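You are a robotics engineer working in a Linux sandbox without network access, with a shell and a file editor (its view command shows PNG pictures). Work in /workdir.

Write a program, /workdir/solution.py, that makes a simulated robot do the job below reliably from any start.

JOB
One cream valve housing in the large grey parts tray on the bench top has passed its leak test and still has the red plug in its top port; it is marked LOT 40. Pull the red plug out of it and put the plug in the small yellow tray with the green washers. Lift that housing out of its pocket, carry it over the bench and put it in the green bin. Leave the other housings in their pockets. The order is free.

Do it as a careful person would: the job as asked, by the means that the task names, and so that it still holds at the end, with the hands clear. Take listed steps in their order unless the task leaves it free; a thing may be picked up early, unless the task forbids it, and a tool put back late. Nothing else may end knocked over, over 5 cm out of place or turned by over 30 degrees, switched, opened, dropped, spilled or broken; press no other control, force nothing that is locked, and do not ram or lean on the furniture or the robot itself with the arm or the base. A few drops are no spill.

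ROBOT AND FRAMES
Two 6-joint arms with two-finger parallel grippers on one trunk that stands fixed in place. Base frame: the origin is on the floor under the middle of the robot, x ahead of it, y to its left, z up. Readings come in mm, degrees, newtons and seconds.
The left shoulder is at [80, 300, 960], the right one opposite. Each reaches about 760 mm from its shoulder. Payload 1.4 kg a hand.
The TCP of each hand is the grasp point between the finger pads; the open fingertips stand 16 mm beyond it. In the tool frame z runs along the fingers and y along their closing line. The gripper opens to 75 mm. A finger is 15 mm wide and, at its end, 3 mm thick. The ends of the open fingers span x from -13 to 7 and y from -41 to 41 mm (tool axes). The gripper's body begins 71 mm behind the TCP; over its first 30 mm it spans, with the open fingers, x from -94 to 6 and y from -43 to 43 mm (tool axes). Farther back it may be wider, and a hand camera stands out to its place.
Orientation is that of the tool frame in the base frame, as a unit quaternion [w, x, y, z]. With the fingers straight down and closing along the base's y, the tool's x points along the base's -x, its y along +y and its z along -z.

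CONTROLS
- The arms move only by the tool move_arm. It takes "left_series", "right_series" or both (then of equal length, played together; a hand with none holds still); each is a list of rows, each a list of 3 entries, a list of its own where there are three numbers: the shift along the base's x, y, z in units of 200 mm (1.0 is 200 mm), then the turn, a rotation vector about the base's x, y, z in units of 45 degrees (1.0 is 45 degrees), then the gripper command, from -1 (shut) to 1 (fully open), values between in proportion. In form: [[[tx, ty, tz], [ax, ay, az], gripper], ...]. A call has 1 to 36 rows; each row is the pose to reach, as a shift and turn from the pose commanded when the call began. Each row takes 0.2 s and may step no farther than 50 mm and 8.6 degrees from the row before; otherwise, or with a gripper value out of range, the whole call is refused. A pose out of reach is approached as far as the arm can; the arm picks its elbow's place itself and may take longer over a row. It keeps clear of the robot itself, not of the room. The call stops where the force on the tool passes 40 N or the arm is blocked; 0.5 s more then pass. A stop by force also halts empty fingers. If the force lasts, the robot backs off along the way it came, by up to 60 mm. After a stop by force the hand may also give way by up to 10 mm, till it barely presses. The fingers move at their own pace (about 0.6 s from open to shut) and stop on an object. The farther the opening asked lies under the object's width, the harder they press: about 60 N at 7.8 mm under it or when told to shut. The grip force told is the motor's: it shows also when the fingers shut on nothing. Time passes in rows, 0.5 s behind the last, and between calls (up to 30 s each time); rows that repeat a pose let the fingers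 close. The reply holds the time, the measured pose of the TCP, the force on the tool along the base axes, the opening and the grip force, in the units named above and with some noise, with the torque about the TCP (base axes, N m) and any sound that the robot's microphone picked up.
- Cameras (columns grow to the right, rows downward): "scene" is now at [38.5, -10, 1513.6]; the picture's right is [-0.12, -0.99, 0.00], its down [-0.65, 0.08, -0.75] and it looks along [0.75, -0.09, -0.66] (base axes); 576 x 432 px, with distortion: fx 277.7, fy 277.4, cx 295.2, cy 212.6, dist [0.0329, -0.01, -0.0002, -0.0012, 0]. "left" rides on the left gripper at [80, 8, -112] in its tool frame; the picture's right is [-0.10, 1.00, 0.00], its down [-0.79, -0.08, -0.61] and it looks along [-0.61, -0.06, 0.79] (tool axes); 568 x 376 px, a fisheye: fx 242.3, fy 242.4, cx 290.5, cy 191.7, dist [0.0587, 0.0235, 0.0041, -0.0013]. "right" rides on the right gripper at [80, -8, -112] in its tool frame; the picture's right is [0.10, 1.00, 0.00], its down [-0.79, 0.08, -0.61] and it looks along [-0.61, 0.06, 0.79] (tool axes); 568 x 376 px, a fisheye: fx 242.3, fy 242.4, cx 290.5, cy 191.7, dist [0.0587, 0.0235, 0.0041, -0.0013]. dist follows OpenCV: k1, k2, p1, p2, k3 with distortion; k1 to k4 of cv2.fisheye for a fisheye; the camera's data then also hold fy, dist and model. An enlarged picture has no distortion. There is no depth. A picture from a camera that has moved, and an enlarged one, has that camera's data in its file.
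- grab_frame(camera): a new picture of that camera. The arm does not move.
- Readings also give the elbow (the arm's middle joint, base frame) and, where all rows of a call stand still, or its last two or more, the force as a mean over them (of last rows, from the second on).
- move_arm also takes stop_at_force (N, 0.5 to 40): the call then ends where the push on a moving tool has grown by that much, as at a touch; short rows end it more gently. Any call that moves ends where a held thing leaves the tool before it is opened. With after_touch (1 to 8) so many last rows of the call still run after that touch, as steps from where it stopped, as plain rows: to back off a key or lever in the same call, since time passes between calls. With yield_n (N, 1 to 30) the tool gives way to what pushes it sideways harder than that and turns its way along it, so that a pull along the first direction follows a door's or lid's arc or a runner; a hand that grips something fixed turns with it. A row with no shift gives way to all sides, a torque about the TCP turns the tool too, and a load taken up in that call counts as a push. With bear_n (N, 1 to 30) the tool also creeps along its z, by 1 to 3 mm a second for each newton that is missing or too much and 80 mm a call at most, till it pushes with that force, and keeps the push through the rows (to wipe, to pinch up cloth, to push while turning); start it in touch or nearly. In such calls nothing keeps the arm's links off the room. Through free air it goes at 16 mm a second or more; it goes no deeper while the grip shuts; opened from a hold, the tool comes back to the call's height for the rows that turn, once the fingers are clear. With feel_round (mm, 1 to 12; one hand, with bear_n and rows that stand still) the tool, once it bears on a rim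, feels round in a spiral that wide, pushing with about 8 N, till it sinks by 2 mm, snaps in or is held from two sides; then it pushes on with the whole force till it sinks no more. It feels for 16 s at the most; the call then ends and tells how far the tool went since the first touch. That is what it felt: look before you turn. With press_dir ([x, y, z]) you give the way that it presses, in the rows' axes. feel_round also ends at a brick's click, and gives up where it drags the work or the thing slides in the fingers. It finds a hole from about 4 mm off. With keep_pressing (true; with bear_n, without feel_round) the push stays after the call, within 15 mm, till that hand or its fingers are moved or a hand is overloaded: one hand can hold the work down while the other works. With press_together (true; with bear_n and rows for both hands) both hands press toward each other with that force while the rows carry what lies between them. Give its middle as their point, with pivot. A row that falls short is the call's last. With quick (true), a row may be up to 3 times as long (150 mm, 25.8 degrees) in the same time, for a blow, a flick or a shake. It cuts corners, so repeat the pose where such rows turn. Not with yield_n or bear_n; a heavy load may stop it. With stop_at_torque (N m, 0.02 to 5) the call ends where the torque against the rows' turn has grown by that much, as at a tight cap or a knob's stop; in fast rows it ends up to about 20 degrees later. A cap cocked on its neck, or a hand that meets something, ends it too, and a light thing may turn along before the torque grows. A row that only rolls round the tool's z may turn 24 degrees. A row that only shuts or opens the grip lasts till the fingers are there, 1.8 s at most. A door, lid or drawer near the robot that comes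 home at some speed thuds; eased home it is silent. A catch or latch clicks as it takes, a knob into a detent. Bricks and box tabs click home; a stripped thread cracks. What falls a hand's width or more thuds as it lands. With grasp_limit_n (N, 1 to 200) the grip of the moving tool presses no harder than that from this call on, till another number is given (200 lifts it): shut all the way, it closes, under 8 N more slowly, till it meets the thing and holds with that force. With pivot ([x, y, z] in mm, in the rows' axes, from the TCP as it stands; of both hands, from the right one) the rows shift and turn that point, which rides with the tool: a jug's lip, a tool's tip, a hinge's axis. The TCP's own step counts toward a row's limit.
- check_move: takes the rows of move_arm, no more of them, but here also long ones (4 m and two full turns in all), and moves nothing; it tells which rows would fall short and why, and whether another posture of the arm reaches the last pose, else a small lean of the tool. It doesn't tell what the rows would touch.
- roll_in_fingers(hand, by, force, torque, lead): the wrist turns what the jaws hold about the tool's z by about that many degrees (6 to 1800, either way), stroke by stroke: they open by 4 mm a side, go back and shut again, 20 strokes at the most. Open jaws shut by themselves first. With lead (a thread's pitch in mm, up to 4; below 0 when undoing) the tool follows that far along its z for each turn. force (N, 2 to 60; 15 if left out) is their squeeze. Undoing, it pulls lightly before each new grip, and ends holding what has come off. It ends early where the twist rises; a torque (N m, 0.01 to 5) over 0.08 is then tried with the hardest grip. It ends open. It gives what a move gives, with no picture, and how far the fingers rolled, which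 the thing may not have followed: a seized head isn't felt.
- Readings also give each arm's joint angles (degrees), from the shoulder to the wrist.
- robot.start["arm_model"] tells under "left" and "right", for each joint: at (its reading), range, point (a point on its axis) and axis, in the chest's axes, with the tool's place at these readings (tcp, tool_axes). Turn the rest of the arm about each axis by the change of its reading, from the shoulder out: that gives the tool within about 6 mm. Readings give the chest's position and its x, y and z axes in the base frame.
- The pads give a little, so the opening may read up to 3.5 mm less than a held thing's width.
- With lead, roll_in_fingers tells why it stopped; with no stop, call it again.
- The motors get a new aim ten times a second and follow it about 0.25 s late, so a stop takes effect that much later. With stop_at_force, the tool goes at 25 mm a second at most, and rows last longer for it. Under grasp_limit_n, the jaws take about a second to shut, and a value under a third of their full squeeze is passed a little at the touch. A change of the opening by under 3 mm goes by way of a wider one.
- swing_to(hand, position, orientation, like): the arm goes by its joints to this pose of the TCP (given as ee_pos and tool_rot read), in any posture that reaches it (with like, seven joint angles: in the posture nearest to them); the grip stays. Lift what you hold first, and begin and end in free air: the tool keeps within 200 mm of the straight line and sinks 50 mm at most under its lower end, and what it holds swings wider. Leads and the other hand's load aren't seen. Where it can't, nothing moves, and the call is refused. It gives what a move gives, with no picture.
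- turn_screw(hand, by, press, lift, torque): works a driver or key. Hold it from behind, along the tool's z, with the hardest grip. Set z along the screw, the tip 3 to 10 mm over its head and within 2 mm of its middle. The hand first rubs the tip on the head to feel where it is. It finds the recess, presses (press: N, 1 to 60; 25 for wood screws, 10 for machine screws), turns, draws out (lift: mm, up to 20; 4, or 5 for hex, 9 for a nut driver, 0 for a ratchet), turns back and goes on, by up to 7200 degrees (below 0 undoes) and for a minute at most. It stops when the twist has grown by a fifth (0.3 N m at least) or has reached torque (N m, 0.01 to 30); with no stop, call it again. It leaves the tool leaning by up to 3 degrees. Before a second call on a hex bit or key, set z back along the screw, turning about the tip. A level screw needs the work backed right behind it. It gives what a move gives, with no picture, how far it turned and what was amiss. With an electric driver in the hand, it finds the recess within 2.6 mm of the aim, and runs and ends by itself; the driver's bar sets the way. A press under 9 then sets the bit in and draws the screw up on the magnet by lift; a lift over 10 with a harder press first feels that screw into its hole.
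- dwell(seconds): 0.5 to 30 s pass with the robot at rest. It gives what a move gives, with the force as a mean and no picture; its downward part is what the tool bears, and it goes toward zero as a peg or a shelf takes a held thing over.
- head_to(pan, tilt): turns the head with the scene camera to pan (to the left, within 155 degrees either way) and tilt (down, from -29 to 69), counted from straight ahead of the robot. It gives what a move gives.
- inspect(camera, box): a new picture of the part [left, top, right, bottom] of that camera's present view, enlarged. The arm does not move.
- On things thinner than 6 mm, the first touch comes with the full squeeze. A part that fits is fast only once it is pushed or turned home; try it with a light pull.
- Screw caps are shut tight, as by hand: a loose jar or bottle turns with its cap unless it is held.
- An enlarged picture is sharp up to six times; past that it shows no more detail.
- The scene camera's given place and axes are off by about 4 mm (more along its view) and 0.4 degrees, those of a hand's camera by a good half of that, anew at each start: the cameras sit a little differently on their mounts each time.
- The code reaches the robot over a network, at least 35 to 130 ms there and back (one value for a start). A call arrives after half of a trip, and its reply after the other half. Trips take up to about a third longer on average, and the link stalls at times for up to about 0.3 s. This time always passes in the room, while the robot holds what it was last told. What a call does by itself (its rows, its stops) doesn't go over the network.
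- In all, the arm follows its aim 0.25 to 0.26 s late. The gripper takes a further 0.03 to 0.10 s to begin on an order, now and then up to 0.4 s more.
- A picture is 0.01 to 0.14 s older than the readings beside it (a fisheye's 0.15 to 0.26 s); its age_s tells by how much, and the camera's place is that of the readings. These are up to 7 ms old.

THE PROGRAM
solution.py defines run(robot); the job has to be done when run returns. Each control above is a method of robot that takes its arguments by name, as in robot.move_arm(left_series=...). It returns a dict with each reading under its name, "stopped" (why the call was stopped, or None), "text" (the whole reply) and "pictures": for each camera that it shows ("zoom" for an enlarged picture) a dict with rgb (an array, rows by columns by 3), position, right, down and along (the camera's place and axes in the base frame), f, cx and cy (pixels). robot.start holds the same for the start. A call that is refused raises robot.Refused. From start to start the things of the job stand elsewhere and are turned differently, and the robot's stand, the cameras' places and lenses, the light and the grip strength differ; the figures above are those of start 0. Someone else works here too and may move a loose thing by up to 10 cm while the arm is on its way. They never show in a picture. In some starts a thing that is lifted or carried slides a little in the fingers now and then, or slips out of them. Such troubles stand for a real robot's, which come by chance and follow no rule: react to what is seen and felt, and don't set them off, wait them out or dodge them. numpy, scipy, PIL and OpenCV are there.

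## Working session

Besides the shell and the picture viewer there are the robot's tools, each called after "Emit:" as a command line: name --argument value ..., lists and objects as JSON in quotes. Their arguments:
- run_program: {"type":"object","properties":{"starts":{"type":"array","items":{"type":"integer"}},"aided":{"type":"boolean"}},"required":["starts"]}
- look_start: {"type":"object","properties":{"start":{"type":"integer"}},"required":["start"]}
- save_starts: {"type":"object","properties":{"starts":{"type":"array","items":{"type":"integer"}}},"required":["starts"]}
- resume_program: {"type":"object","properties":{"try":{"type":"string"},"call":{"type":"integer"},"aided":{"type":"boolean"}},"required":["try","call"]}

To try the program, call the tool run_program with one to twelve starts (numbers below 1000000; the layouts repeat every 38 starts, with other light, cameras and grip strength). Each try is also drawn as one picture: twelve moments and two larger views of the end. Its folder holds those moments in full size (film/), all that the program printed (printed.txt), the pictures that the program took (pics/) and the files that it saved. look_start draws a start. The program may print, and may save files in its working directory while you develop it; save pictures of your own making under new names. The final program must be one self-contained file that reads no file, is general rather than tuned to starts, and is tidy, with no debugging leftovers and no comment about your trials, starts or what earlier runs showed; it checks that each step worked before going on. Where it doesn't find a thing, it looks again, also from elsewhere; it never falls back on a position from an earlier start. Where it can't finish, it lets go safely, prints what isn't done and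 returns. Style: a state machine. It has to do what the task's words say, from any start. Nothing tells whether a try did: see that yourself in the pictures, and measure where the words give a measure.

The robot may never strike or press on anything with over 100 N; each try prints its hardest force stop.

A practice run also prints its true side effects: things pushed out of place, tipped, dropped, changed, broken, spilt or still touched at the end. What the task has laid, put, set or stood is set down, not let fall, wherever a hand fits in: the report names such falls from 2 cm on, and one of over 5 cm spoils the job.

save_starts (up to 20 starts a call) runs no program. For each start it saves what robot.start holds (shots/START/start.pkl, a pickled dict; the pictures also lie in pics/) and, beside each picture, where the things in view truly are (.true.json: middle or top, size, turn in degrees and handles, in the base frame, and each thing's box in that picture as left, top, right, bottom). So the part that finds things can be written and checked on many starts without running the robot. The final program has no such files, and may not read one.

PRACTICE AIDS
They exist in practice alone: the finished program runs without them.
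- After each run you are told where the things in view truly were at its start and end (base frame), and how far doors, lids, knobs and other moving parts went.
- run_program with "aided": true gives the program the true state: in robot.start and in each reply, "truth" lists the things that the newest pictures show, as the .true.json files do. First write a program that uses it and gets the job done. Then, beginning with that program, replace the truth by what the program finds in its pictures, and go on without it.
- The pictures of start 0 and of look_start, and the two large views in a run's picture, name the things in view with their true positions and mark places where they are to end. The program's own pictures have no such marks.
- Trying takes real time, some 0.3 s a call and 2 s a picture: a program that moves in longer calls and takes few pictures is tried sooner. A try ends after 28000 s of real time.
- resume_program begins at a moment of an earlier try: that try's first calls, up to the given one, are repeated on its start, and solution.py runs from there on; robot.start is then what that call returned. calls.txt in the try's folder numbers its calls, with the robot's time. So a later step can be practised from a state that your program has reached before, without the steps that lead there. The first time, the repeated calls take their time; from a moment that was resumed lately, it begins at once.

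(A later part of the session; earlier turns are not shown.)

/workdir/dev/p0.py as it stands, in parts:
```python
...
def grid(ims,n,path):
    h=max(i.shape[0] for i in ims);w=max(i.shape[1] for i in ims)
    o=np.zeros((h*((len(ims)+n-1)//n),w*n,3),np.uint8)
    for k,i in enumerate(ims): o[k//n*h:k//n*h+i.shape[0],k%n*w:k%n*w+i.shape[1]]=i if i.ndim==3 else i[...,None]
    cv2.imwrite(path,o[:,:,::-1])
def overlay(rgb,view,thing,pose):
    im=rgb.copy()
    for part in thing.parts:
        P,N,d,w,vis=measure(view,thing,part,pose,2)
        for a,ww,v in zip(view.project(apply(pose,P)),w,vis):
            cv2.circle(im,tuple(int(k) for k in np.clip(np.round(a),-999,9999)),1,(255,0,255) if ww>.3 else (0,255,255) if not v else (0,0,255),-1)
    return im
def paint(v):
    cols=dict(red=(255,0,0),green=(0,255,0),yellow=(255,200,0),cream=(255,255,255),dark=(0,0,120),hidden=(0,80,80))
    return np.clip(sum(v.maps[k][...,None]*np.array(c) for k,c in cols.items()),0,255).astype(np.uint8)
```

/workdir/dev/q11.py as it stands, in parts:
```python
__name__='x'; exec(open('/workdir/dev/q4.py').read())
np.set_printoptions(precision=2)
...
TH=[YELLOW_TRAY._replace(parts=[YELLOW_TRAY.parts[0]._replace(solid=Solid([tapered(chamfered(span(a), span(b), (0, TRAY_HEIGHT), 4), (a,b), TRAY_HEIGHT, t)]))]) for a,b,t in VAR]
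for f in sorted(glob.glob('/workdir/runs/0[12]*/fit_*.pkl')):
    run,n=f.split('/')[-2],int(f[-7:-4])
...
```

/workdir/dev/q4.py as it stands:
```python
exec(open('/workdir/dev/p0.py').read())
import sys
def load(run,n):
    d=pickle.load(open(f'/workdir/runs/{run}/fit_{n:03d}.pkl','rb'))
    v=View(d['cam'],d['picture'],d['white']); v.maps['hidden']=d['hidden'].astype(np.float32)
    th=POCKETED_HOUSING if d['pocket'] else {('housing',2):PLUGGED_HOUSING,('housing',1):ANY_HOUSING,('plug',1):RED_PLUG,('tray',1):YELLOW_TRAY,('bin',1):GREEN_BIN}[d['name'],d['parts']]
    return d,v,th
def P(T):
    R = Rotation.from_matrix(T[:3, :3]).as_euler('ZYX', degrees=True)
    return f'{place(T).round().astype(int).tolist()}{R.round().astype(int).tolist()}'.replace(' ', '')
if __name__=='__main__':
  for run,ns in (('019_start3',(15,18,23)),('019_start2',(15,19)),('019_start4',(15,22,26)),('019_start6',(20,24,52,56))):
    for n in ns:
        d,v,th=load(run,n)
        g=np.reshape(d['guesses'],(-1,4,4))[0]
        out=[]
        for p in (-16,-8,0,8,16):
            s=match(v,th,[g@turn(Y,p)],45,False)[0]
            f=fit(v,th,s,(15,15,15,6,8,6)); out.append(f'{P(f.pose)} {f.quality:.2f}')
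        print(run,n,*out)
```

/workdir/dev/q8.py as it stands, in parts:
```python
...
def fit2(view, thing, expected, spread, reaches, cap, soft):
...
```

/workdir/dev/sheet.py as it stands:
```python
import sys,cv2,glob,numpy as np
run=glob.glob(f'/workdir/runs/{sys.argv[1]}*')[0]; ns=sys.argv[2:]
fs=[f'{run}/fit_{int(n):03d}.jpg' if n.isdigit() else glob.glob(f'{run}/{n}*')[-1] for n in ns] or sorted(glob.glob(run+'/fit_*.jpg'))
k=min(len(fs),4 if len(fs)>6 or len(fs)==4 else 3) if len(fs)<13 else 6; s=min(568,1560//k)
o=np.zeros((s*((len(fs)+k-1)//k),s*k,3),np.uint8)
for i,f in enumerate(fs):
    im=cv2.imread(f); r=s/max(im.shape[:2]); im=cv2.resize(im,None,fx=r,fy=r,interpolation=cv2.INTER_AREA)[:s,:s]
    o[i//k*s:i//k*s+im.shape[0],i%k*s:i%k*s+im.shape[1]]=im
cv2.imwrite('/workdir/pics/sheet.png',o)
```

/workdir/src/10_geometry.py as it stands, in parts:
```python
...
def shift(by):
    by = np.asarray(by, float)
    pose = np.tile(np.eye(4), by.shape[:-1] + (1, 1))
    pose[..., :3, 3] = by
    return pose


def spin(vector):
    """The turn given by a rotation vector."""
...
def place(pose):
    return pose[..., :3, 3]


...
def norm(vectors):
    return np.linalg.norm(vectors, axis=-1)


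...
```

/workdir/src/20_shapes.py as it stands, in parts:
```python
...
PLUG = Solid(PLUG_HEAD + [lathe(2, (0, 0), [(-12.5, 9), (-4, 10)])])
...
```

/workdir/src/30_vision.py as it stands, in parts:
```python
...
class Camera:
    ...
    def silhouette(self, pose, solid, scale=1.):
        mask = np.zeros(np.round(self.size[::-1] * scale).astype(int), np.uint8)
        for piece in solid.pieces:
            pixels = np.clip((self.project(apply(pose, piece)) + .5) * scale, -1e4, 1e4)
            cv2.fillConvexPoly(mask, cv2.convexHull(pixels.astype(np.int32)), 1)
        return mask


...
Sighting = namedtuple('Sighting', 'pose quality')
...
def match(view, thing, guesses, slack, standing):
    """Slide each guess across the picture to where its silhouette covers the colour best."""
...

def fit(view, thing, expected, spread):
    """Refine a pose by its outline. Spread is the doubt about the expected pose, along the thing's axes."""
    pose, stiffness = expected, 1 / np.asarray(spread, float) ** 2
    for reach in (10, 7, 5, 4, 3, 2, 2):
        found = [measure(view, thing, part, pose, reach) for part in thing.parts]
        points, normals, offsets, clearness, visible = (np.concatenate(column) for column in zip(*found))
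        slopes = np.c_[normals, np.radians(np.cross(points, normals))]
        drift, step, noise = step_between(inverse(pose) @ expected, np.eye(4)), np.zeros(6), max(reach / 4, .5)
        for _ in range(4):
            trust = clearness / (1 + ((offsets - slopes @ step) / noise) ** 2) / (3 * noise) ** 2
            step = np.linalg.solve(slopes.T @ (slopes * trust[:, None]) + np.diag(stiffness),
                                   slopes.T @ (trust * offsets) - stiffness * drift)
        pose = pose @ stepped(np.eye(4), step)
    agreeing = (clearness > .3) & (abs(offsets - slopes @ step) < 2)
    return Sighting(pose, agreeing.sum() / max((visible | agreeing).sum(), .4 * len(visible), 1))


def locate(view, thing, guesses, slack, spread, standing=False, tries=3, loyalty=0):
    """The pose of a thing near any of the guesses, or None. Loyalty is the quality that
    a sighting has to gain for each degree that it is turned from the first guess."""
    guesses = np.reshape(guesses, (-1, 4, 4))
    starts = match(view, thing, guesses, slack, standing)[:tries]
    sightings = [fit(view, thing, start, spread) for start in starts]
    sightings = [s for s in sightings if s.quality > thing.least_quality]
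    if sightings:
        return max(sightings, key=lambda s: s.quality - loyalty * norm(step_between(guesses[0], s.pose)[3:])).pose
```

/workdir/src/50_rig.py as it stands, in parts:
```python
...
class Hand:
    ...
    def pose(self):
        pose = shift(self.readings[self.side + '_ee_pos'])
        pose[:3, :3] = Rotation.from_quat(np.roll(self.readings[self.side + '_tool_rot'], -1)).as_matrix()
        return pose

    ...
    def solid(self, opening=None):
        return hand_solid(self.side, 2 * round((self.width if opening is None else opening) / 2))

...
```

```bash
cd /workdir && grep -v TEXT runs/024_start35/trace.txt | grep -A400 DROP | grep -v -E "see scene (tray|bin)|stowed|travel" | cut -c1-165
```

```text
 67   69.2    DROP ['stow_plug', 'left', 'after', 1] [499,216,1012][-2,4,1]
 69   69.2 SETBACK in call the housing slipped out of the left hand
 69   69.2 STATE recover
 70   75.0 STATE survey
 80   83.5   see scene housing OK [486,220,973][1,-10,-1] [0.57, 0.96, 0.72, 0.6] 0.96 d [-11, 1, 0, -1, -10, 0] ([485.0, 219.0, 973.0], 1.0, 11)
 80   83.5   loose? housing [487,220,972][1,-10,-1]
 80   83.5 STATE stow_plug
 80   83.5   descent 20.0 [2,-2,23][124,16,-4]
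 83   91.5   see right plug OK [428,-127,1009][-92,16,-9] [0.89, 0.91, 0.72, 0.72] 0.89 d [1, 0, 0, 0, 0, 0] ([425.0, -125.0, 1012.0], -93.0, 20)
 83   91.5   held right [-2,-6,15][-90,50,179] 3.0
 85   92.9   see right tray OK [490,-156,900][145,1,1] [0.97, 0.97] 0.97 d [10, -7, -10, -2, 0, 1] ([489.0, -151.0, 912.0], -36.0, 0)
 85   92.9   descent 20.7 [1,-1,23][122,17,-9]
 89   96.4   see right tray OK [490,-158,900][145,1,1] [0.96] 0.96 d [0, -2, 0, 0, 0, 0] ([489.0, -151.0, 912.0], -36.0, 0)
 93   99.8   see right tray OK [490,-157,899][144,1,2] [0.95] 0.95 d [0, 1, -1, 0, 0, 0] ([489.0, -151.0, 912.0], -36.0, 0)
 96  102.4   see right tray OK [490,-156,898][145,1,1] [0.95] 0.95 d [0, 1, -1, 0, 0, 0] ([489.0, -151.0, 912.0], -36.0, 0)
 97  103.8   settle right [-0.5 -1.6 -0.6 -0.   0.6 -0.3] room 163
 99  105.5   lowered 9.1 of 8
100  106.7   grip right 17 17.1 [488,-157,934][164,40,160]
103  110.1 STATE survey
111  113.1   see scene housing OK [441,-734,946][11,-11,162] [0.56, 0.59, 0.72, 0.63] 0.83 d [-39, -15, -6, 162, 13, 18]
111  113.1   loose? housing [439,-731,948][11,-11,162]
113  113.1 STATE pick_housing
113  113.1   pick right 4.0 [60,0,-25][178,-36,2] 64
116  122.4   see right housing FAIL [417,-740,923][7,-3,165] [0.16, 0.16, 0.12, 0.18] 0.22 d [-22, -10, -25, 2, 8, -4]
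118  123.8   see right housing FAIL [406,-738,918][1,-14,166] [0.01, 0.07, 0.0, 0.0] 0.15 d [-33, -8, -30, 5, -3, -8]
118  123.8 SETBACK in pick_housing the right camera does not find the housing
118  123.8 STATE recover
118  123.8 STATE survey
126  126.0   see scene housing OK [486,220,973][1,-10,-1] [0.57, 0.96, 0.65, 0.5] 0.96 d [-10, 3, 0, -1, -10, 0] ([485.0, 219.0, 973.0], 1.0, 11)
126  126.0   loose? housing [487,220,972][1,-10,-1]
128  126.0 STATE pick_housing
128  126.0   pick left 8.9 [60,0,29][180,32,179] 64
131  134.8   see left housing OK [488,217,979][1,-11,0] [0.9, 0.89, 0.89, 0.88] 0.91 d [1, -4, 7, 0, -1, 0] ([485.0, 219.0, 973.0], 1.0, 11)
134  138.0   see left housing OK [485,219,975][1,-15,0] [0.88, 0.92, 0.88, 0.93] 0.93 d [-2, 2, -3, 0, -4, 0] ([485.0, 219.0, 973.0], 1.0, 11)
138  141.1   see left housing OK [486,217,976][2,-15,3] [0.89, 0.9, 0.86, 0.91] 0.91 d [0, -2, 1, 3, 1, 2] ([485.0, 219.0, 973.0], 1.0, 11)
141  144.8   settle left [ 0.7 -0.2  0.3 -0.1 -0.1 -0.1] room 100
142  146.2   grip left 0 26.5 [538,216,1020][179,47,175]
145  149.4   see left housing OK [485,215,1054][3,-11,3] [0.94, 0.64, 0.44, 0.21] 0.94 d [-1, -2, 1, -1, 3, 1] ([483.0, 217.0, 1050.0], 3.0, 10)
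145  149.4   held left [59,1,31][179,35,180] 26.5
145  149.4 STATE hand_over
147  150.8   see left housing OK [485,215,1055][3,-10,3] [0.92, 0.6, 0.39, 0.09] 0.92 d [0, 0, 1, 0, 1, 0] ([483.0, 217.0, 1050.0], 3.0, 10)
147  150.8   held left [58,1,31][179,36,180] 26.5
147  150.8 SETBACK in meet there is no place where the hands can meet
147  150.8 STATE put_down
165  166.2   lowered 74.3 of 128.33455269704382
166  168.3   grip left 64 63.6 [534,218,1020][179,45,174]
167  169.7 STATE survey
175  172.3   see scene housing OK [476,219,975][0,-11,0] [0.97, 0.56, 0.5, 0.71] 0.97 d [-11, 2, 1, 0, -11, 0] ([477.0, 219.0, 973.0], 1.0, 11)
175  172.3   loose? housing [478,221,972][0,-11,0]
177  172.3 STATE pick_housing
177  172.3   pick left 8.6 [60,0,22][-179,24,-180] 64
180  181.2   see left housing OK [479,217,978][0,-12,-1] [0.88, 0.93, 0.89, 0.9] 0.93 d [1, -4, 6, -1, -1, 0] ([477.0, 219.0, 973.0], 1.0, 11)
185  185.8   see left housing OK [477,219,976][1,-15,-1] [0.91, 0.92, 0.94, 0.91] 0.94 d [-2, 2, -3, 1, -3, 1] ([477.0, 219.0, 973.0], 1.0, 11)
187  188.6   settle left [-0.6 -0.5 -0.6  0.   0.1 -0.1] room 80
188  190.3   grip left 0 35.6 [529,220,1011][-179,38,-179]
191  193.5   see left housing OK [472,221,1051][1,-13,0] [0.9, 0.58, 0.27, 0.18] 0.9 d [-3, 1, 1, 0, 0, 0] ([476.0, 220.0, 1049.0], 0.0, 11)
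191  193.5   held left [63,0,20][-179,24,-180] 35.6
191  193.5 STATE hand_over
193  194.9   see left housing OK [471,221,1051][0,-13,0] [0.91, 0.57, 0.33, 0.25] 0.91 d [-1, 0, 0, 0, 0, 0] ([477.0, 220.0, 1049.0], 0.0, 11)
193  194.9   held left [64,0,20][-179,24,-180] 35.6
196  199.5   meet right 0.6 [-56,0,20][180,30,180]
199  204.4   see right housing OK [544,21,1016][44,-21,-40] [0.81, 0.84, 0.86, 0.87] 0.88 d [7, 2, 0, 0, -5, -1] ([543.0, 23.0, 1011.0], 42.0, 38)
203  208.3   see right housing OK [549,20,1013][43,-17,-36] [0.82, 0.79, 0.84, 0.67] 0.84 d [5, -1, -3, 0, 6, 0] ([543.0, 23.0, 1011.0], 42.0, 38)
207  211.4   see right housing OK [548,19,1014][42,-18,-38] [0.85, 0.84, 0.78, 0.84] 0.88 d [0, -1, 1, -1, -3, -2] ([543.0, 23.0, 1011.0], 42.0, 38)
212  217.4 SETBACK in settle the right hand is held back
212  217.4 STATE recover
214  220.1 STATE survey
222  226.3 STATE hand_over
224  228.6   see left housing OK [478,211,1039][32,-12,-14] [0.8, 0.55, 0.48, 0.16] 0.8 d [2, -1, -1, 0, 0, 0] ([482.0, 216.0, 1037.0], 31.0, 16)
224  228.6   held left [63,1,21][-179,24,-180] 35.3
226  232.4   meet right 4.5 [-56,0,20][180,30,180]
229  236.8   see right housing OK [568,5,1006][54,-14,-41] [0.93, 0.92, 0.8, 0.83] 0.93 d [8, 5, -6, -2, -1, -3] ([563.0, 8.0, 1005.0], 54.0, 40)
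233  240.7   see right housing OK [569,5,1006][55,-14,-39] [0.89, 0.79, 0.9, 0.72] 0.92 d [1, -1, 0, 1, 2, 2] ([563.0, 8.0, 1005.0], 54.0, 40)
240  247.8   settle right [ 0.4  0.7  0.1  0.2 -0.  -0. ] room 113
241  253.7   grip right 0 13.9 [524,-36,1004][-103,36,-132]
242  255.1   grip right 70 69.4 [520,-38,998][-103,34,-134]
242  255.1 SETBACK in hand_over the right hand missed its hold on the housing
242  255.1 STATE recover
244  257.8 STATE survey
252  264.7 STATE hand_over
254  267.0   see left housing OK [483,216,1045][31,-12,-15] [0.85, 0.56, 0.54, 0.36] 0.85 d [5, 3, -3, 1, -1, 0] ([484.0, 216.0, 1040.0], 32.0, 20)
254  267.0   held left [59,1,24][-179,22,-180] 35.3
255  269.9   meet right 7.4 [-56,0,20][180,30,180]
258  274.6   see right housing OK [481,27,1011][50,-8,-26] [0.84, 0.88, 0.8, 0.86] 0.89 d [8, 0, -6, 2, 2, 4] ([475.0, 30.0, 1009.0], 48.0, 29)
261  277.2   see right housing OK [482,25,1010][48,-9,-31] [0.94, 0.94, 0.95, 0.82] 0.95 d [2, -2, -1, -2, -5, -3] ([475.0, 30.0, 1009.0], 48.0, 29)
266  281.7   see right housing OK [481,27,1010][48,-9,-30] [0.85, 0.85, 0.78, 0.68] 0.88 d [-1, 2, 0, 1, 1, 0] ([475.0, 30.0, 1008.0], 48.0, 29)
275  291.0   settle right [ 0.8  1.4  3.8 -1.3  1.3 -0.4] room 105
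276  296.8   grip right 0 13.5 [436,-6,1022][-116,33,-145]
277  298.3   grip right 70 70.3 [438,-4,1023][-115,33,-144]
277  298.3 SETBACK in hand_over the right hand missed its hold on the housing
277  298.3 STATE recover
279  301.0 STATE survey
287  307.4 STATE hand_over
289  309.7   see left housing OK [481,217,1038][34,-9,-15] [0.72, 0.57, 0.36, 0.31] 0.72 d [1, -1, -1, 0, 0, 0] ([481.0, 219.0, 1033.0], 35.0, 18)
289  309.7   held left [58,2,25][-179,22,-180] 35.3
291  313.5   meet right 5.8 [-56,0,20][180,30,180]
294  318.2   see right housing OK [555,8,1009][55,-15,-42] [0.9, 0.91, 0.92, 0.87] 0.92 d [4, -1, -7, -1, -1, 1] ([552.0, 12.0, 1006.0], 56.0, 42)
298  322.1   see right housing OK [559,8,1007][56,-16,-40] [0.92, 0.91, 0.92, 0.78] 0.92 d [3, 1, -2, 2, 1, 2] ([552.0, 12.0, 1006.0], 56.0, 42)
304  329.7   settle right [-1.9 -0.5  4.6 -3.2  2.6 -3. ] room 130
305  335.5   grip right 0 13.1 [511,-30,1009][-105,34,-132]
306  336.9   grip right 70 70.2 [508,-27,1006][-104,33,-133]
306  336.9 SETBACK in hand_over the right hand missed its hold on the housing
306  336.9 STATE give_up
312  342.8   lowered -5.4 of 90.01539027457932
313  344.1   grip left 64 64.3 [591,97,1068][-100,32,-127]
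318  354.6 STATE report
```

```bash
cd /workdir && python3 dev/sheet.py 024_start35 111 116 233 266 298 207 && cp pics/sheet.png pics/s35.png && python3 dev/sheet.py 024_start34 77 85 100
```

```text
(no output)
```

View /workdir/pics/s35.png

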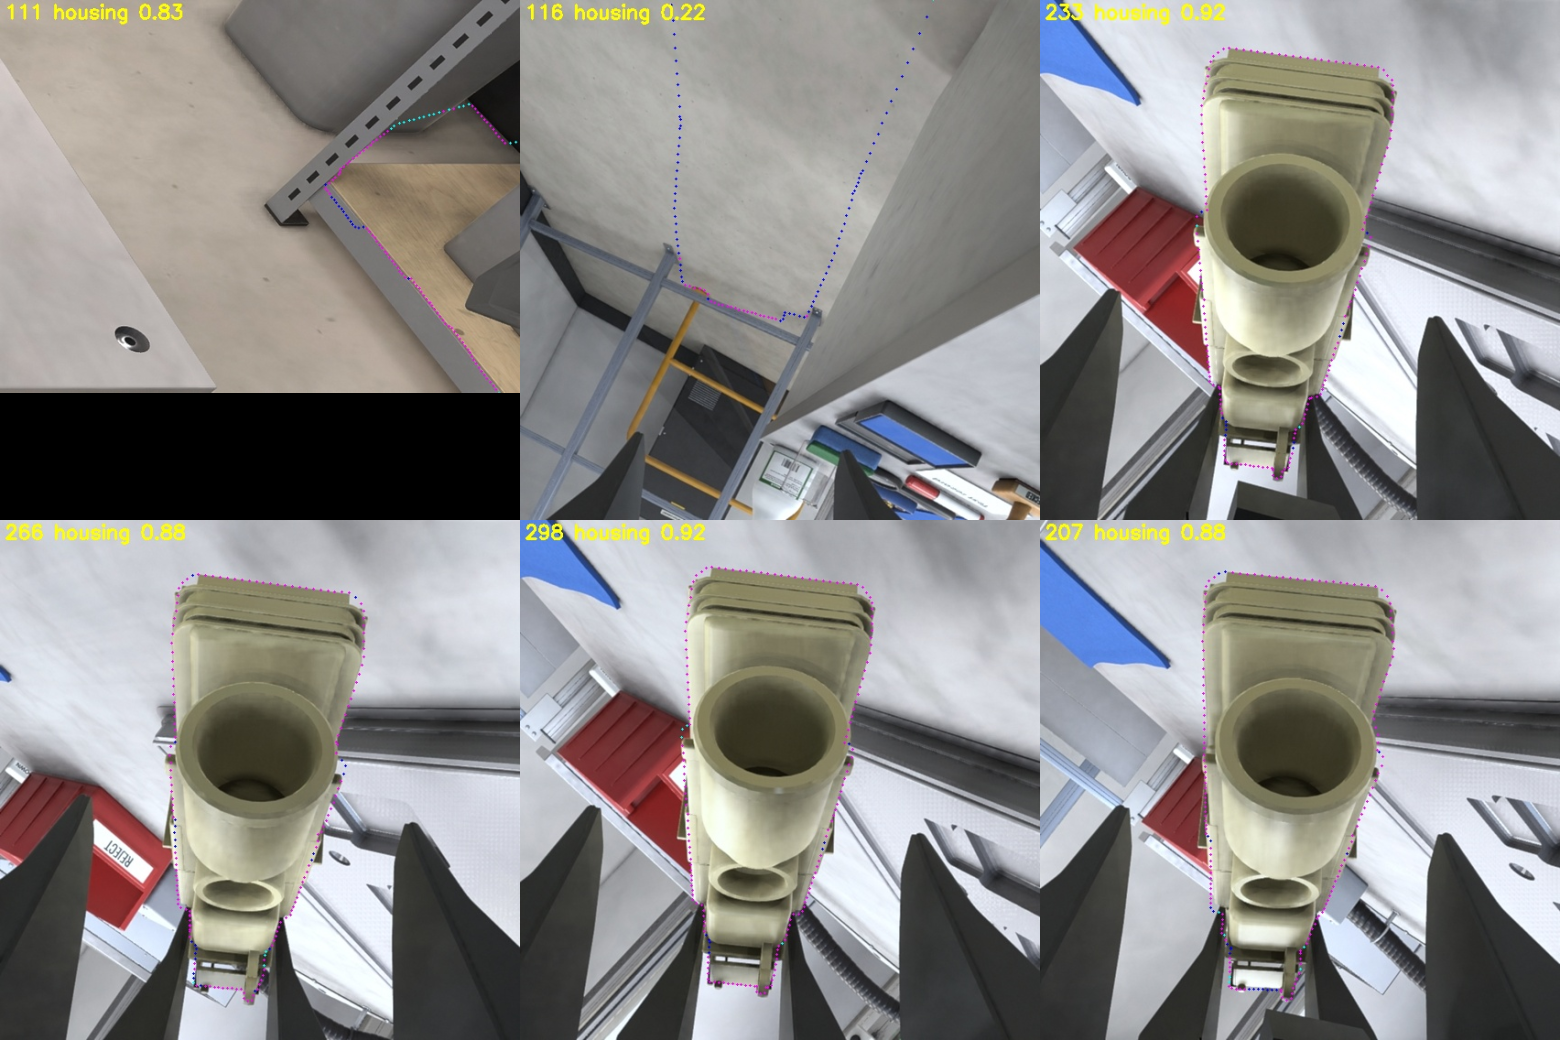

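View /workdir/pics/sheet.png

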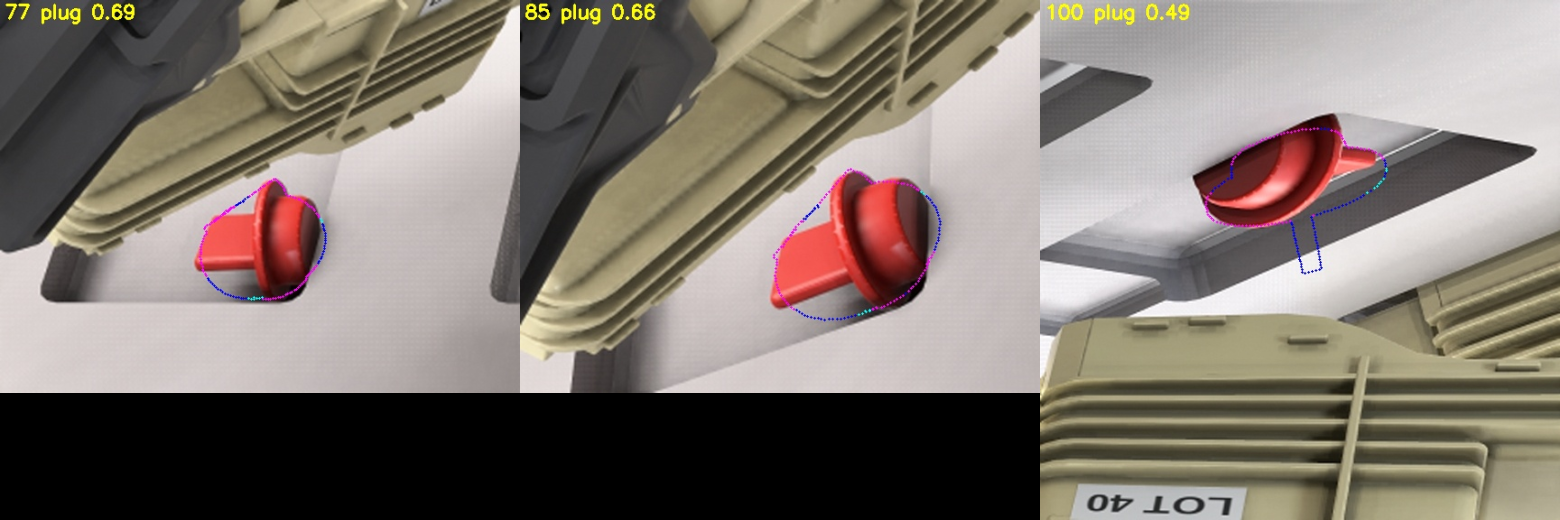

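```bash
cd /workdir && cat > dev/q9.py <<'EOF'
__name__='x'
exec(open('/workdir/dev/q4.py').read())
import re, multiprocessing as mp
TW = spin(np.array(list(itertools.product((0, -1, 1), repeat=3))) * 12)
def job(a):
    run,n=a
    d,v,th=load(run,n)
    G=np.reshape(d['guesses'],(24,-1,4,4)).swapaxes(0,1)
    size=norm(np.ptp(th.solid.corners,axis=0))
    t=time.process_time()
    S=[fit(v,th,s,(10,)*6) for g in G for s in match(v,th,g,size/4,False)[:2]]
    S.sort(key=lambda s:-s.quality)
    t1=time.process_time()-t
    out=[f'{S[0].quality:.2f}']
    best=S[0]
    for k in range(2):
        c=[fit(v,th,s,(10,)*6) for s in match(v,th,best.pose@TW,size/8,False)[:8]]
        best=max(c+[best],key=lambda s:s.quality); out.append(f'{best.quality:.2f}')
    tr=d['truth'][0] if d['truth'] else None
    return f"{run} {n} {d['cam']} {th.name} old {d['q']:.2f} new {out} {P(best.pose)} {tr and (tr['centre'],tr['yaw'],tr['tilt'])} {t1:.1f} {time.process_time()-t:.1f}"
A=[]
for r in sorted(glob.glob('/workdir/runs/02[0-4]_start*')):
    seen=set()
    for f in sorted(glob.glob(r+'/fit_*.pkl')):
        d=pickle.load(open(f,'rb'))
        if np.size(d['guesses'])==16*24*14:
            key=(d['cam'],d['name'],tuple((place(np.reshape(d['guesses'],(-1,4,4))[0])[:2]/150).round()))
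            if key not in seen or (len(seen)<3 and int(f[-7:-4])%3==0): seen.add(key); A.append((r.split('/')[-1],int(f[-7:-4])))
print(len(A))
for a in A[:45]: print(job(a),flush=True)
EOF
nproc; timeout 550 python3 dev/q9.py
```

```text
2
32
020_start3 64 scene housing old 0.31 new ['0.32', '0.32', '0.32'] [439,-23,968][173,-48,-7] None 1.5 1.9
020_start3 65 scene housing old 0.98 new ['0.98', '0.98', '0.98'] [432,220,978][18,-10,0] ([439.0, 225.0, 973.0], 18.0, 11) 1.5 2.1
020_start3 114 scene housing old 0.32 new ['0.33', '0.33', '0.33'] [427,-17,963][1,50,-170] None 1.5 2.0
020_start3 115 scene housing old 0.60 new ['0.57', '0.57', '0.57'] [366,-706,967][-1,1,-50] None 1.8 2.4
020_start9 66 scene housing old 0.55 new ['0.51', '0.51', '0.51'] [431,-19,955][-173,-40,-173] None 1.5 2.0
020_start9 80 scene housing old 0.98 new ['0.98', '0.98', '0.98'] [483,184,976][8,-7,4] ([487.0, 194.0, 971.0], 8.0, 9) 1.5 2.0
022_start23 37 scene housing old 0.42 new ['0.44', '0.44', '0.44'] [347,633,963][-115,43,170] None 1.1 1.5
022_start23 39 scene housing old 0.96 new ['0.96', '0.96', '0.96'] [573,159,959][-1,0,0] ([577.0, 163.0, 960.0], 0.0, 0) 1.0 1.4
024_start0 39 scene housing old 0.99 new ['0.99', '0.99', '0.99'] [491,158,981][-16,-11,0] ([491.0, 164.0, 973.0], -15.0, 11) 1.0 1.4
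024_start1 76 scene plug old 1.00 new ['1.00', '1.00', '1.00'] [536,110,918][23,0,0] ([539.0, 113.0, 913.0], 23.0, 0) 0.6 0.9
024_start34 77 scene plug old 0.69 new ['0.65', '0.68', '0.69'] [524,247,926][108,-69,102] ([529.0, 249.0, 922.0], 3.0, 90) 0.7 0.9
024_start34 81 scene plug old 0.61 new ['0.64', '0.64', '0.64'] [522,246,926][-100,80,-131] ([529.0, 249.0, 922.0], 3.0, 90) 0.6 0.9
024_start34 93 scene plug old 0.68 new ['0.69', '0.69', '0.69'] [524,245,925][-116,-8,-130] ([529.0, 249.0, 922.0], 3.0, 90) 0.7 0.9
024_start34 100 right plug old 0.49 new ['0.58', '0.60', '0.60'] [503,234,915][51,66,70] ([529.0, 249.0, 922.0], 3.0, 90) 0.8 1.1
024_start34 162 scene plug old 0.71 new ['0.73', '0.77', '0.77'] [525,249,923][-90,65,-139] ([529.0, 249.0, 922.0], 3.0, 90) 0.6 0.9
024_start34 174 scene plug old 0.72 new ['0.73', '0.77', '0.77'] [525,249,925][-103,66,-159] ([529.0, 249.0, 922.0], 3.0, 90) 0.7 0.9
024_start34 181 left plug old 0.67 new ['0.58', '0.58', '0.58'] [545,236,920][114,-38,8] ([529.0, 249.0, 922.0], 3.0, 90) 0.8 1.0
024_start35 80 scene housing old 0.96 new ['0.96', '0.96', '0.96'] [486,220,973][1,-10,-1] ([485.0, 219.0, 973.0], 1.0, 11) 1.1 1.5
024_start35 111 scene housing old 0.83 new ['0.72', '0.79', '0.90'] [442,-735,944][-169,8,-159] None 1.1 1.5
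024_start35 126 scene housing old 0.96 new ['0.96', '0.96', '0.96'] [486,220,973][1,-10,-1] ([485.0, 219.0, 973.0], 1.0, 11) 1.0 1.4
024_start7 112 scene housing old 0.85 new ['0.85', '0.85', '0.85'] [518,259,963][-43,-5,-7] ([515.0, 258.0, 970.0], -44.0, 10) 1.1 1.5
024_start8 123 scene housing old 0.54 new ['0.57', '0.73', '0.73'] [438,-709,957][-168,10,-149] None 1.2 1.6
024_start8 124 scene housing old 0.56 new ['0.59', '0.82', '0.83'] [595,11,957][8,11,-92] ([606.0, 12.0, 933.0], 7.0, 92) 1.0 1.4
024_start8 125 scene housing old 0.37 new ['0.35', '0.38', '0.38'] [226,571,927][173,7,134] None 1.2 1.6
024_start8 130 scene housing old 0.31 new ['0.44', '0.44', '0.44'] [301,681,969][-89,45,180] None 1.0 1.4
024_start8 136 scene housing old 0.64 new ['0.65', '0.74', '0.75'] [422,-712,976][-168,10,-150] None 1.2 1.6
024_start8 155 left housing old 0.43 new ['0.43', '0.50', '0.50'] [549,19,956][-148,6,-139] ([606.0, 12.0, 933.0], 7.0, 92) 1.2 1.6
024_start8 157 left housing old 0.22 new ['0.28', '0.34', '0.36'] [338,-262,999][-79,24,-179] None 1.4 1.8
024_start8 159 left housing old 0.26 new ['0.27', '0.30', '0.30'] [385,-577,952][-88,14,76] None 1.4 1.8
024_start8 167 right housing old 0.50 new ['0.50', '0.50', '0.50'] [547,-23,949][147,6,132] ([606.0, 12.0, 933.0], 7.0, 92) 1.2 1.6
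024_start8 192 scene housing old 0.55 new ['0.54', '0.67', '0.69'] [404,-704,983][11,-10,-71] None 1.1 1.6
024_start8 213 left housing old 0.41 new ['0.34', '0.36', '0.37'] [409,-582,990][-93,12,2] None 1.5 1.9
```

```bash
cd /workdir && cat > dev/q10.py <<'EOF'
__name__='x'
exec(open('/workdir/dev/q4.py').read())
TW = spin(np.array(list(itertools.product((0, -1, 1), repeat=3))) * 12)
def pose(p,e):
    T=shift(p); T[:3,:3]=Rotation.from_euler('ZYX',e,degrees=True).as_matrix(); return T
ims=[]
for run,n,g in (('024_start8',124,pose([600,12,940],[8,14,-92])),('024_start8',155,pose([606,12,933],[8,14,-92])),('024_start8',167,pose([606,12,933],[8,14,-92])),
   ('024_start34',77,pose([525,249,923],[-90,65,-139])),('024_start34',162,pose([525,249,923],[-90,65,-139])),('024_start34',181,pose([529,249,922],[-90,65,-139]))):
    d,v,th=load(run,n)
    size=norm(np.ptp(th.solid.corners,axis=0))
    best=Sighting(g,0)
    for k in range(3):
        c=[fit(v,th,s,(10,)*6) for s in match(v,th,best.pose@TW,size/3,False)[:12]]
        best=max(c+[best],key=lambda s:s.quality)
    print(run,n,P(best.pose),best.quality)
    ims.append(cv2.resize(overlay(d['picture']['rgb'],v,th,best.pose),(520,390)))
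grid(ims,3,'/workdir/pics/sheet.png')
EOF
python3 dev/q10.py
```

```text
024_start8 124 [606,11,946][8,9,-92] 0.8212765957446808
024_start8 155 [602,11,939][8,11,-95] 0.935
024_start8 167 [615,3,936][5,10,-91] 0.7990430622009569
024_start34 77 [528,249,920][-180,73,87] 0.8481012658227848
024_start34 162 [524,248,923][-114,65,-168] 0.7697368421052632
024_start34 181 [536,239,926][-57,55,-107] 0.625
```

View /workdir/pics/sheet.png

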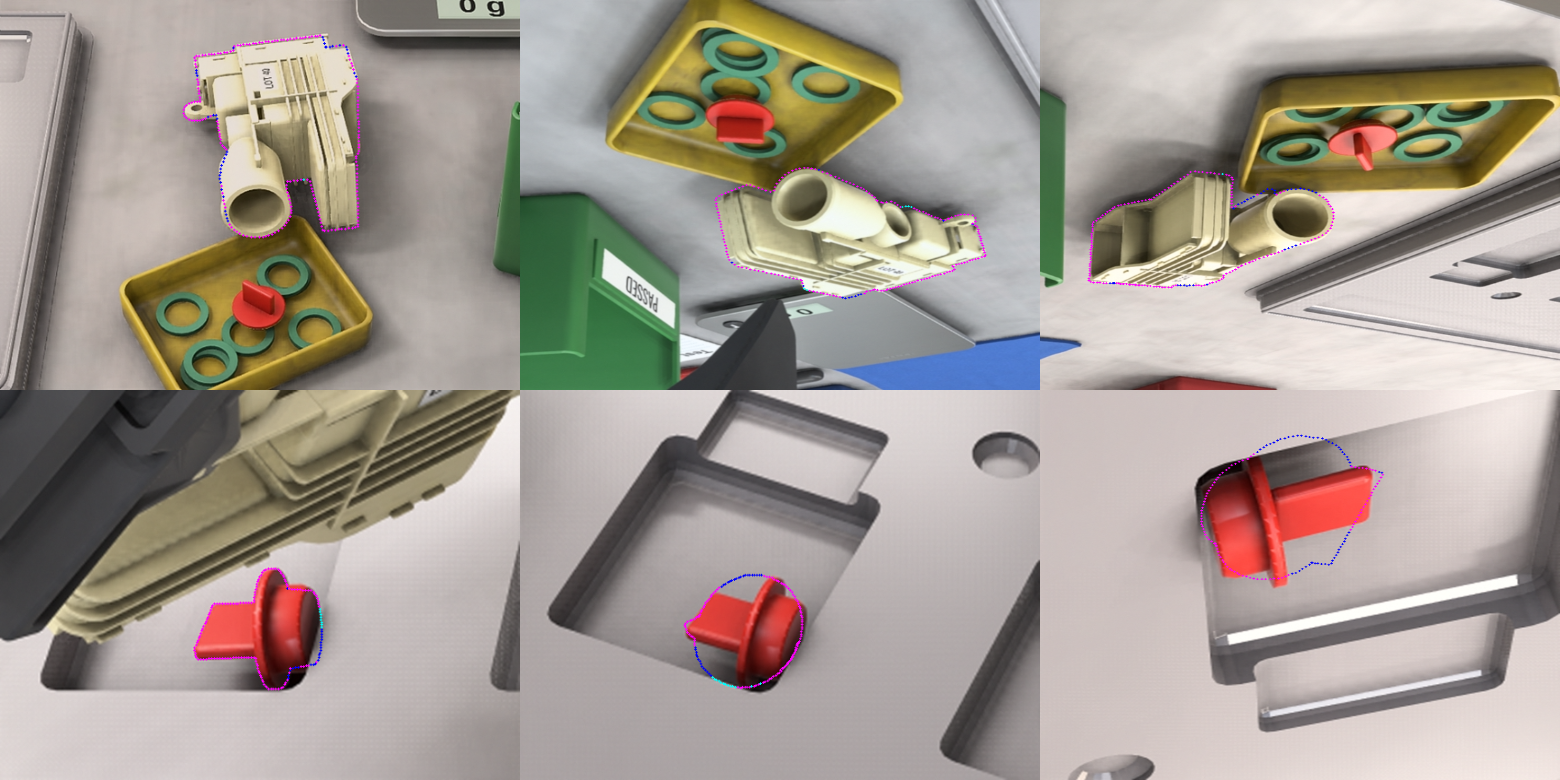

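```bash
cd /workdir && cat > dev/q11.py <<'EOF'
__name__='x'
exec(open('/workdir/dev/q4.py').read())
src=open('/workdir/src/30_vision.py').read()
exec(src[src.index('def fit('):src.index('def locate(')].replace('def fit(view, thing, expected, spread)','def fit2(view, thing, expected, spread, k)').replace('for reach in (10, 7, 5, 4, 3, 2, 2)','for reach in k*np.array((10, 7, 5, 4, 3, 2, 2))').replace('reach / 4, .5','reach / 4, .5*k').replace('step) < 2)','step) < 2*k)'))
TW = spin(np.array(list(itertools.product((0, -1, 1), repeat=3))) * 12)
ims=[]
for run,n in (('024_start34',77),('024_start34',81),('024_start34',93),('024_start34',162),('024_start34',174),('024_start34',181),('024_start1',76),('024_start8',124),('024_start8',155),('024_start8',167),('024_start7',112),('020_start9',66)):
    d,v,th=load(run,n)
    size=norm(np.ptp(th.solid.corners,axis=0))
    k=min(1,size/120)
    t=time.process_time()
    G=np.reshape(d['guesses'],(-1,4,4))
    M=match(v,th,G,size/4,True)
    M=match(v,th,np.array(M[:120]),size/8,True)
    out=[]
    S=sorted([fit2(v,th,s,(10,)*6,k) for s in M[:12]],key=lambda s:-s.quality)
    best=S[0]; out.append(round(float(best.quality),2))
    for j in range(2):
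        c=[fit2(v,th,s,(10,)*6,k) for s in match(v,th,best.pose@TW,size/8,False)[:8]]
        best=max(c+[best],key=lambda s:s.quality); out.append(round(float(best.quality),2))
    print(run,n,P(M[0]),P(best.pose),out,round(time.process_time()-t,1))
    ims.append(cv2.resize(overlay(d['picture']['rgb'],v,th,best.pose),(390,292)))
grid(ims,4,'/workdir/pics/sheet.png')
EOF
python3 dev/q11.py
```

```text
024_start34 77 [517,243,934][60,0,0] [511,240,940][54,-5,-7] [0.52, 0.54, 0.55] 0.7
024_start34 81 [513,242,936][90,90,0] [526,248,921][-180,73,87] [0.67, 0.72, 0.74] 0.6
024_start34 93 [517,244,934][45,0,0] [512,241,940][57,-5,-6] [0.5, 0.53, 0.56] 0.7
024_start34 162 [513,242,936][75,90,0] [515,243,935][44,-2,-7] [0.55, 0.55, 0.55] 0.6
024_start34 174 [517,244,934][45,0,0] [516,245,936][51,-5,-33] [0.54, 0.57, 0.63] 0.7
024_start34 181 [528,233,932][-120,-45,-180] [531,236,930][-93,-47,136] [0.36, 0.49, 0.5] 0.7
024_start1 76 [541,111,912][30,0,0] [536,110,918][23,0,0] [1.0, 1.0, 1.0] 0.6
024_start8 124 [620,14,926][-165,0,90] [610,11,942][8,9,-92] [0.6, 0.78, 0.79] 1.1
024_start8 155 [620,4,926][-150,0,90] [604,10,937][9,10,-95] [0.94, 0.94, 0.94] 1.1
024_start8 167 [611,10,926][0,0,-90] [615,3,936][5,10,-91] [0.68, 0.79, 0.8] 1.1
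024_start7 112 [505,253,974][-45,0,0] [518,259,963][-43,-5,-7] [0.85, 0.85, 0.85] 1.2
020_start9 66 [438,-25,982][30,45,0] [463,-49,969][173,-46,19] [0.42, 0.43, 0.44] 1.6<sys>:0: UserWarning: Gimbal lock detected. Setting third angle to zero since it is not possible to uniquely determine all angles.
```

View /workdir/pics/sheet.png

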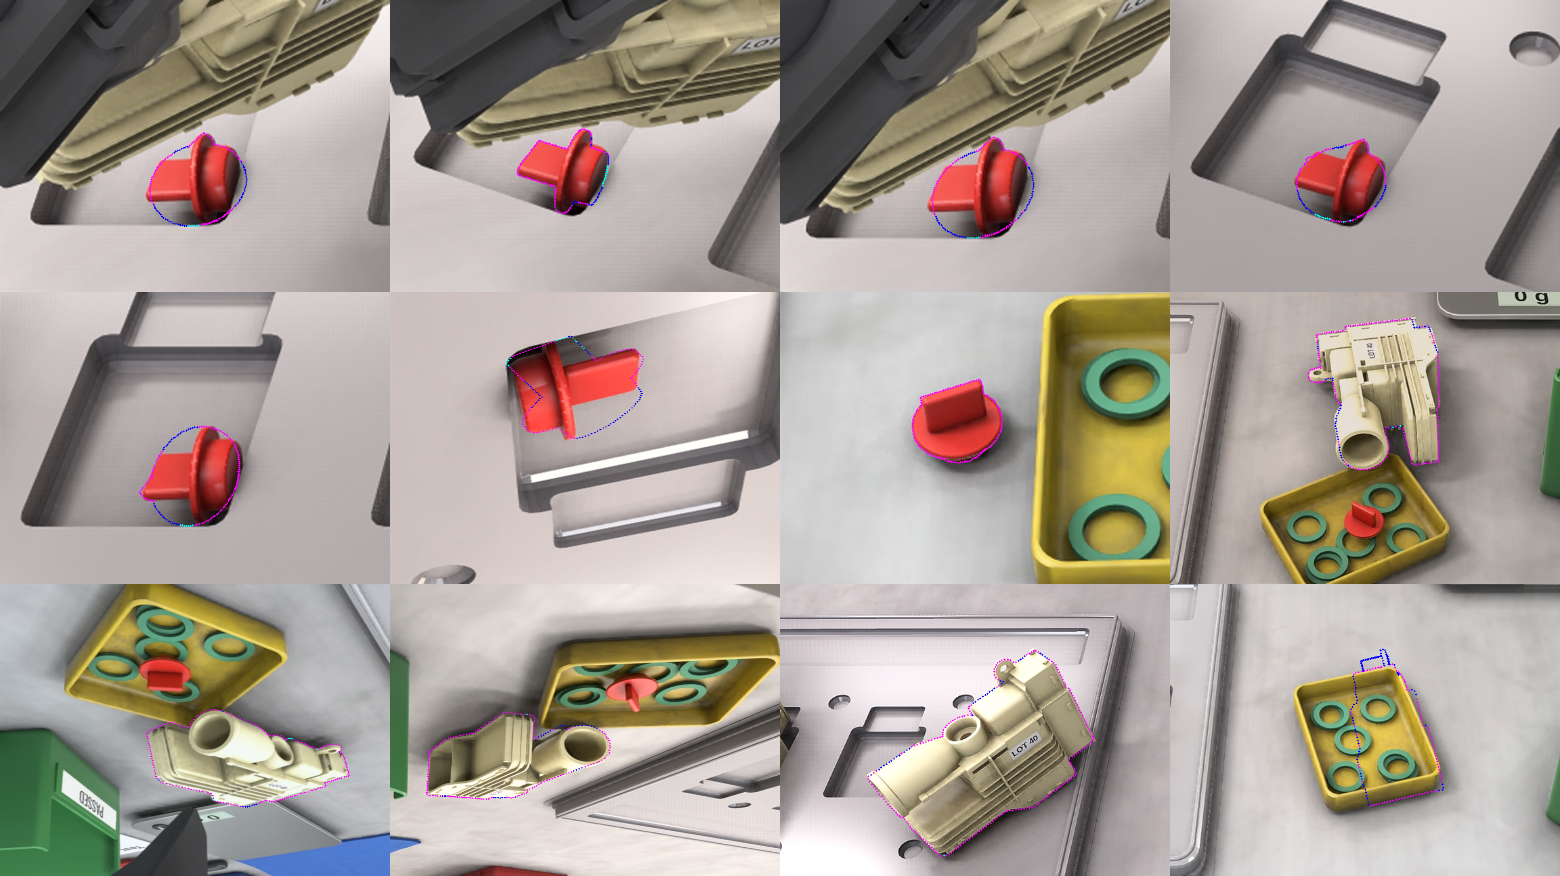

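```bash
cd /workdir && cat > dev/q12.py <<'EOF'
__name__='x'
exec(open('/workdir/dev/q4.py').read())
import warnings; warnings.simplefilter('ignore')
ims=[]
for run,n in (('024_start34',77),('024_start34',162),('024_start34',181)):
    d,v,th=load(run,n)
    G=np.reshape(d['guesses'],(-1,4,4))
    M=match(v,th,G,12,True)
    R=v.maps['red']>.5
    def iou(T):
        m=v.silhouette(T,PLUG)>0; return (m&R).sum()/(m|R).sum()
    I=np.array([iou(m) for m in M])
    print(run,n,[(P(m),round(float(i),2)) for m,i in zip(M[:5],I)],'best',I.argmax(),P(M[I.argmax()]),I.max())
    ims+= [cv2.resize(overlay(paint(v),v,th,M[I.argmax()]),(520,390))]
grid(ims,3,'/workdir/pics/sheet.png')
EOF
python3 dev/q12.py
```

```text
024_start34 77 [('[521,244,934][120,0,0]', 0.67), ('[521,244,934][-60,0,0]', 0.67), ('[521,244,934][135,0,0]', 0.66), ('[521,244,934][-45,0,0]', 0.66), ('[521,244,934][90,0,0]', 0.66)] best 0 [521,244,934][120,0,0] 0.6666902005083309
024_start34 162 [('[520,244,934][120,0,0]', 0.68), ('[520,244,934][-60,0,0]', 0.68), ('[520,245,934][105,0,0]', 0.68), ('[520,245,934][-75,0,0]', 0.68), ('[520,244,934][90,0,0]', 0.68)] best 0 [520,244,934][120,0,0] 0.6849725008087998
024_start34 181 [('[535,232,934][105,0,0]', 0.54), ('[535,232,934][-75,0,0]', 0.54), ('[536,233,934][90,0,0]', 0.55), ('[536,233,934][-90,0,0]', 0.55), ('[535,232,934][75,0,0]', 0.53)] best 2 [536,233,934][90,0,0] 0.5457868020304568
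```

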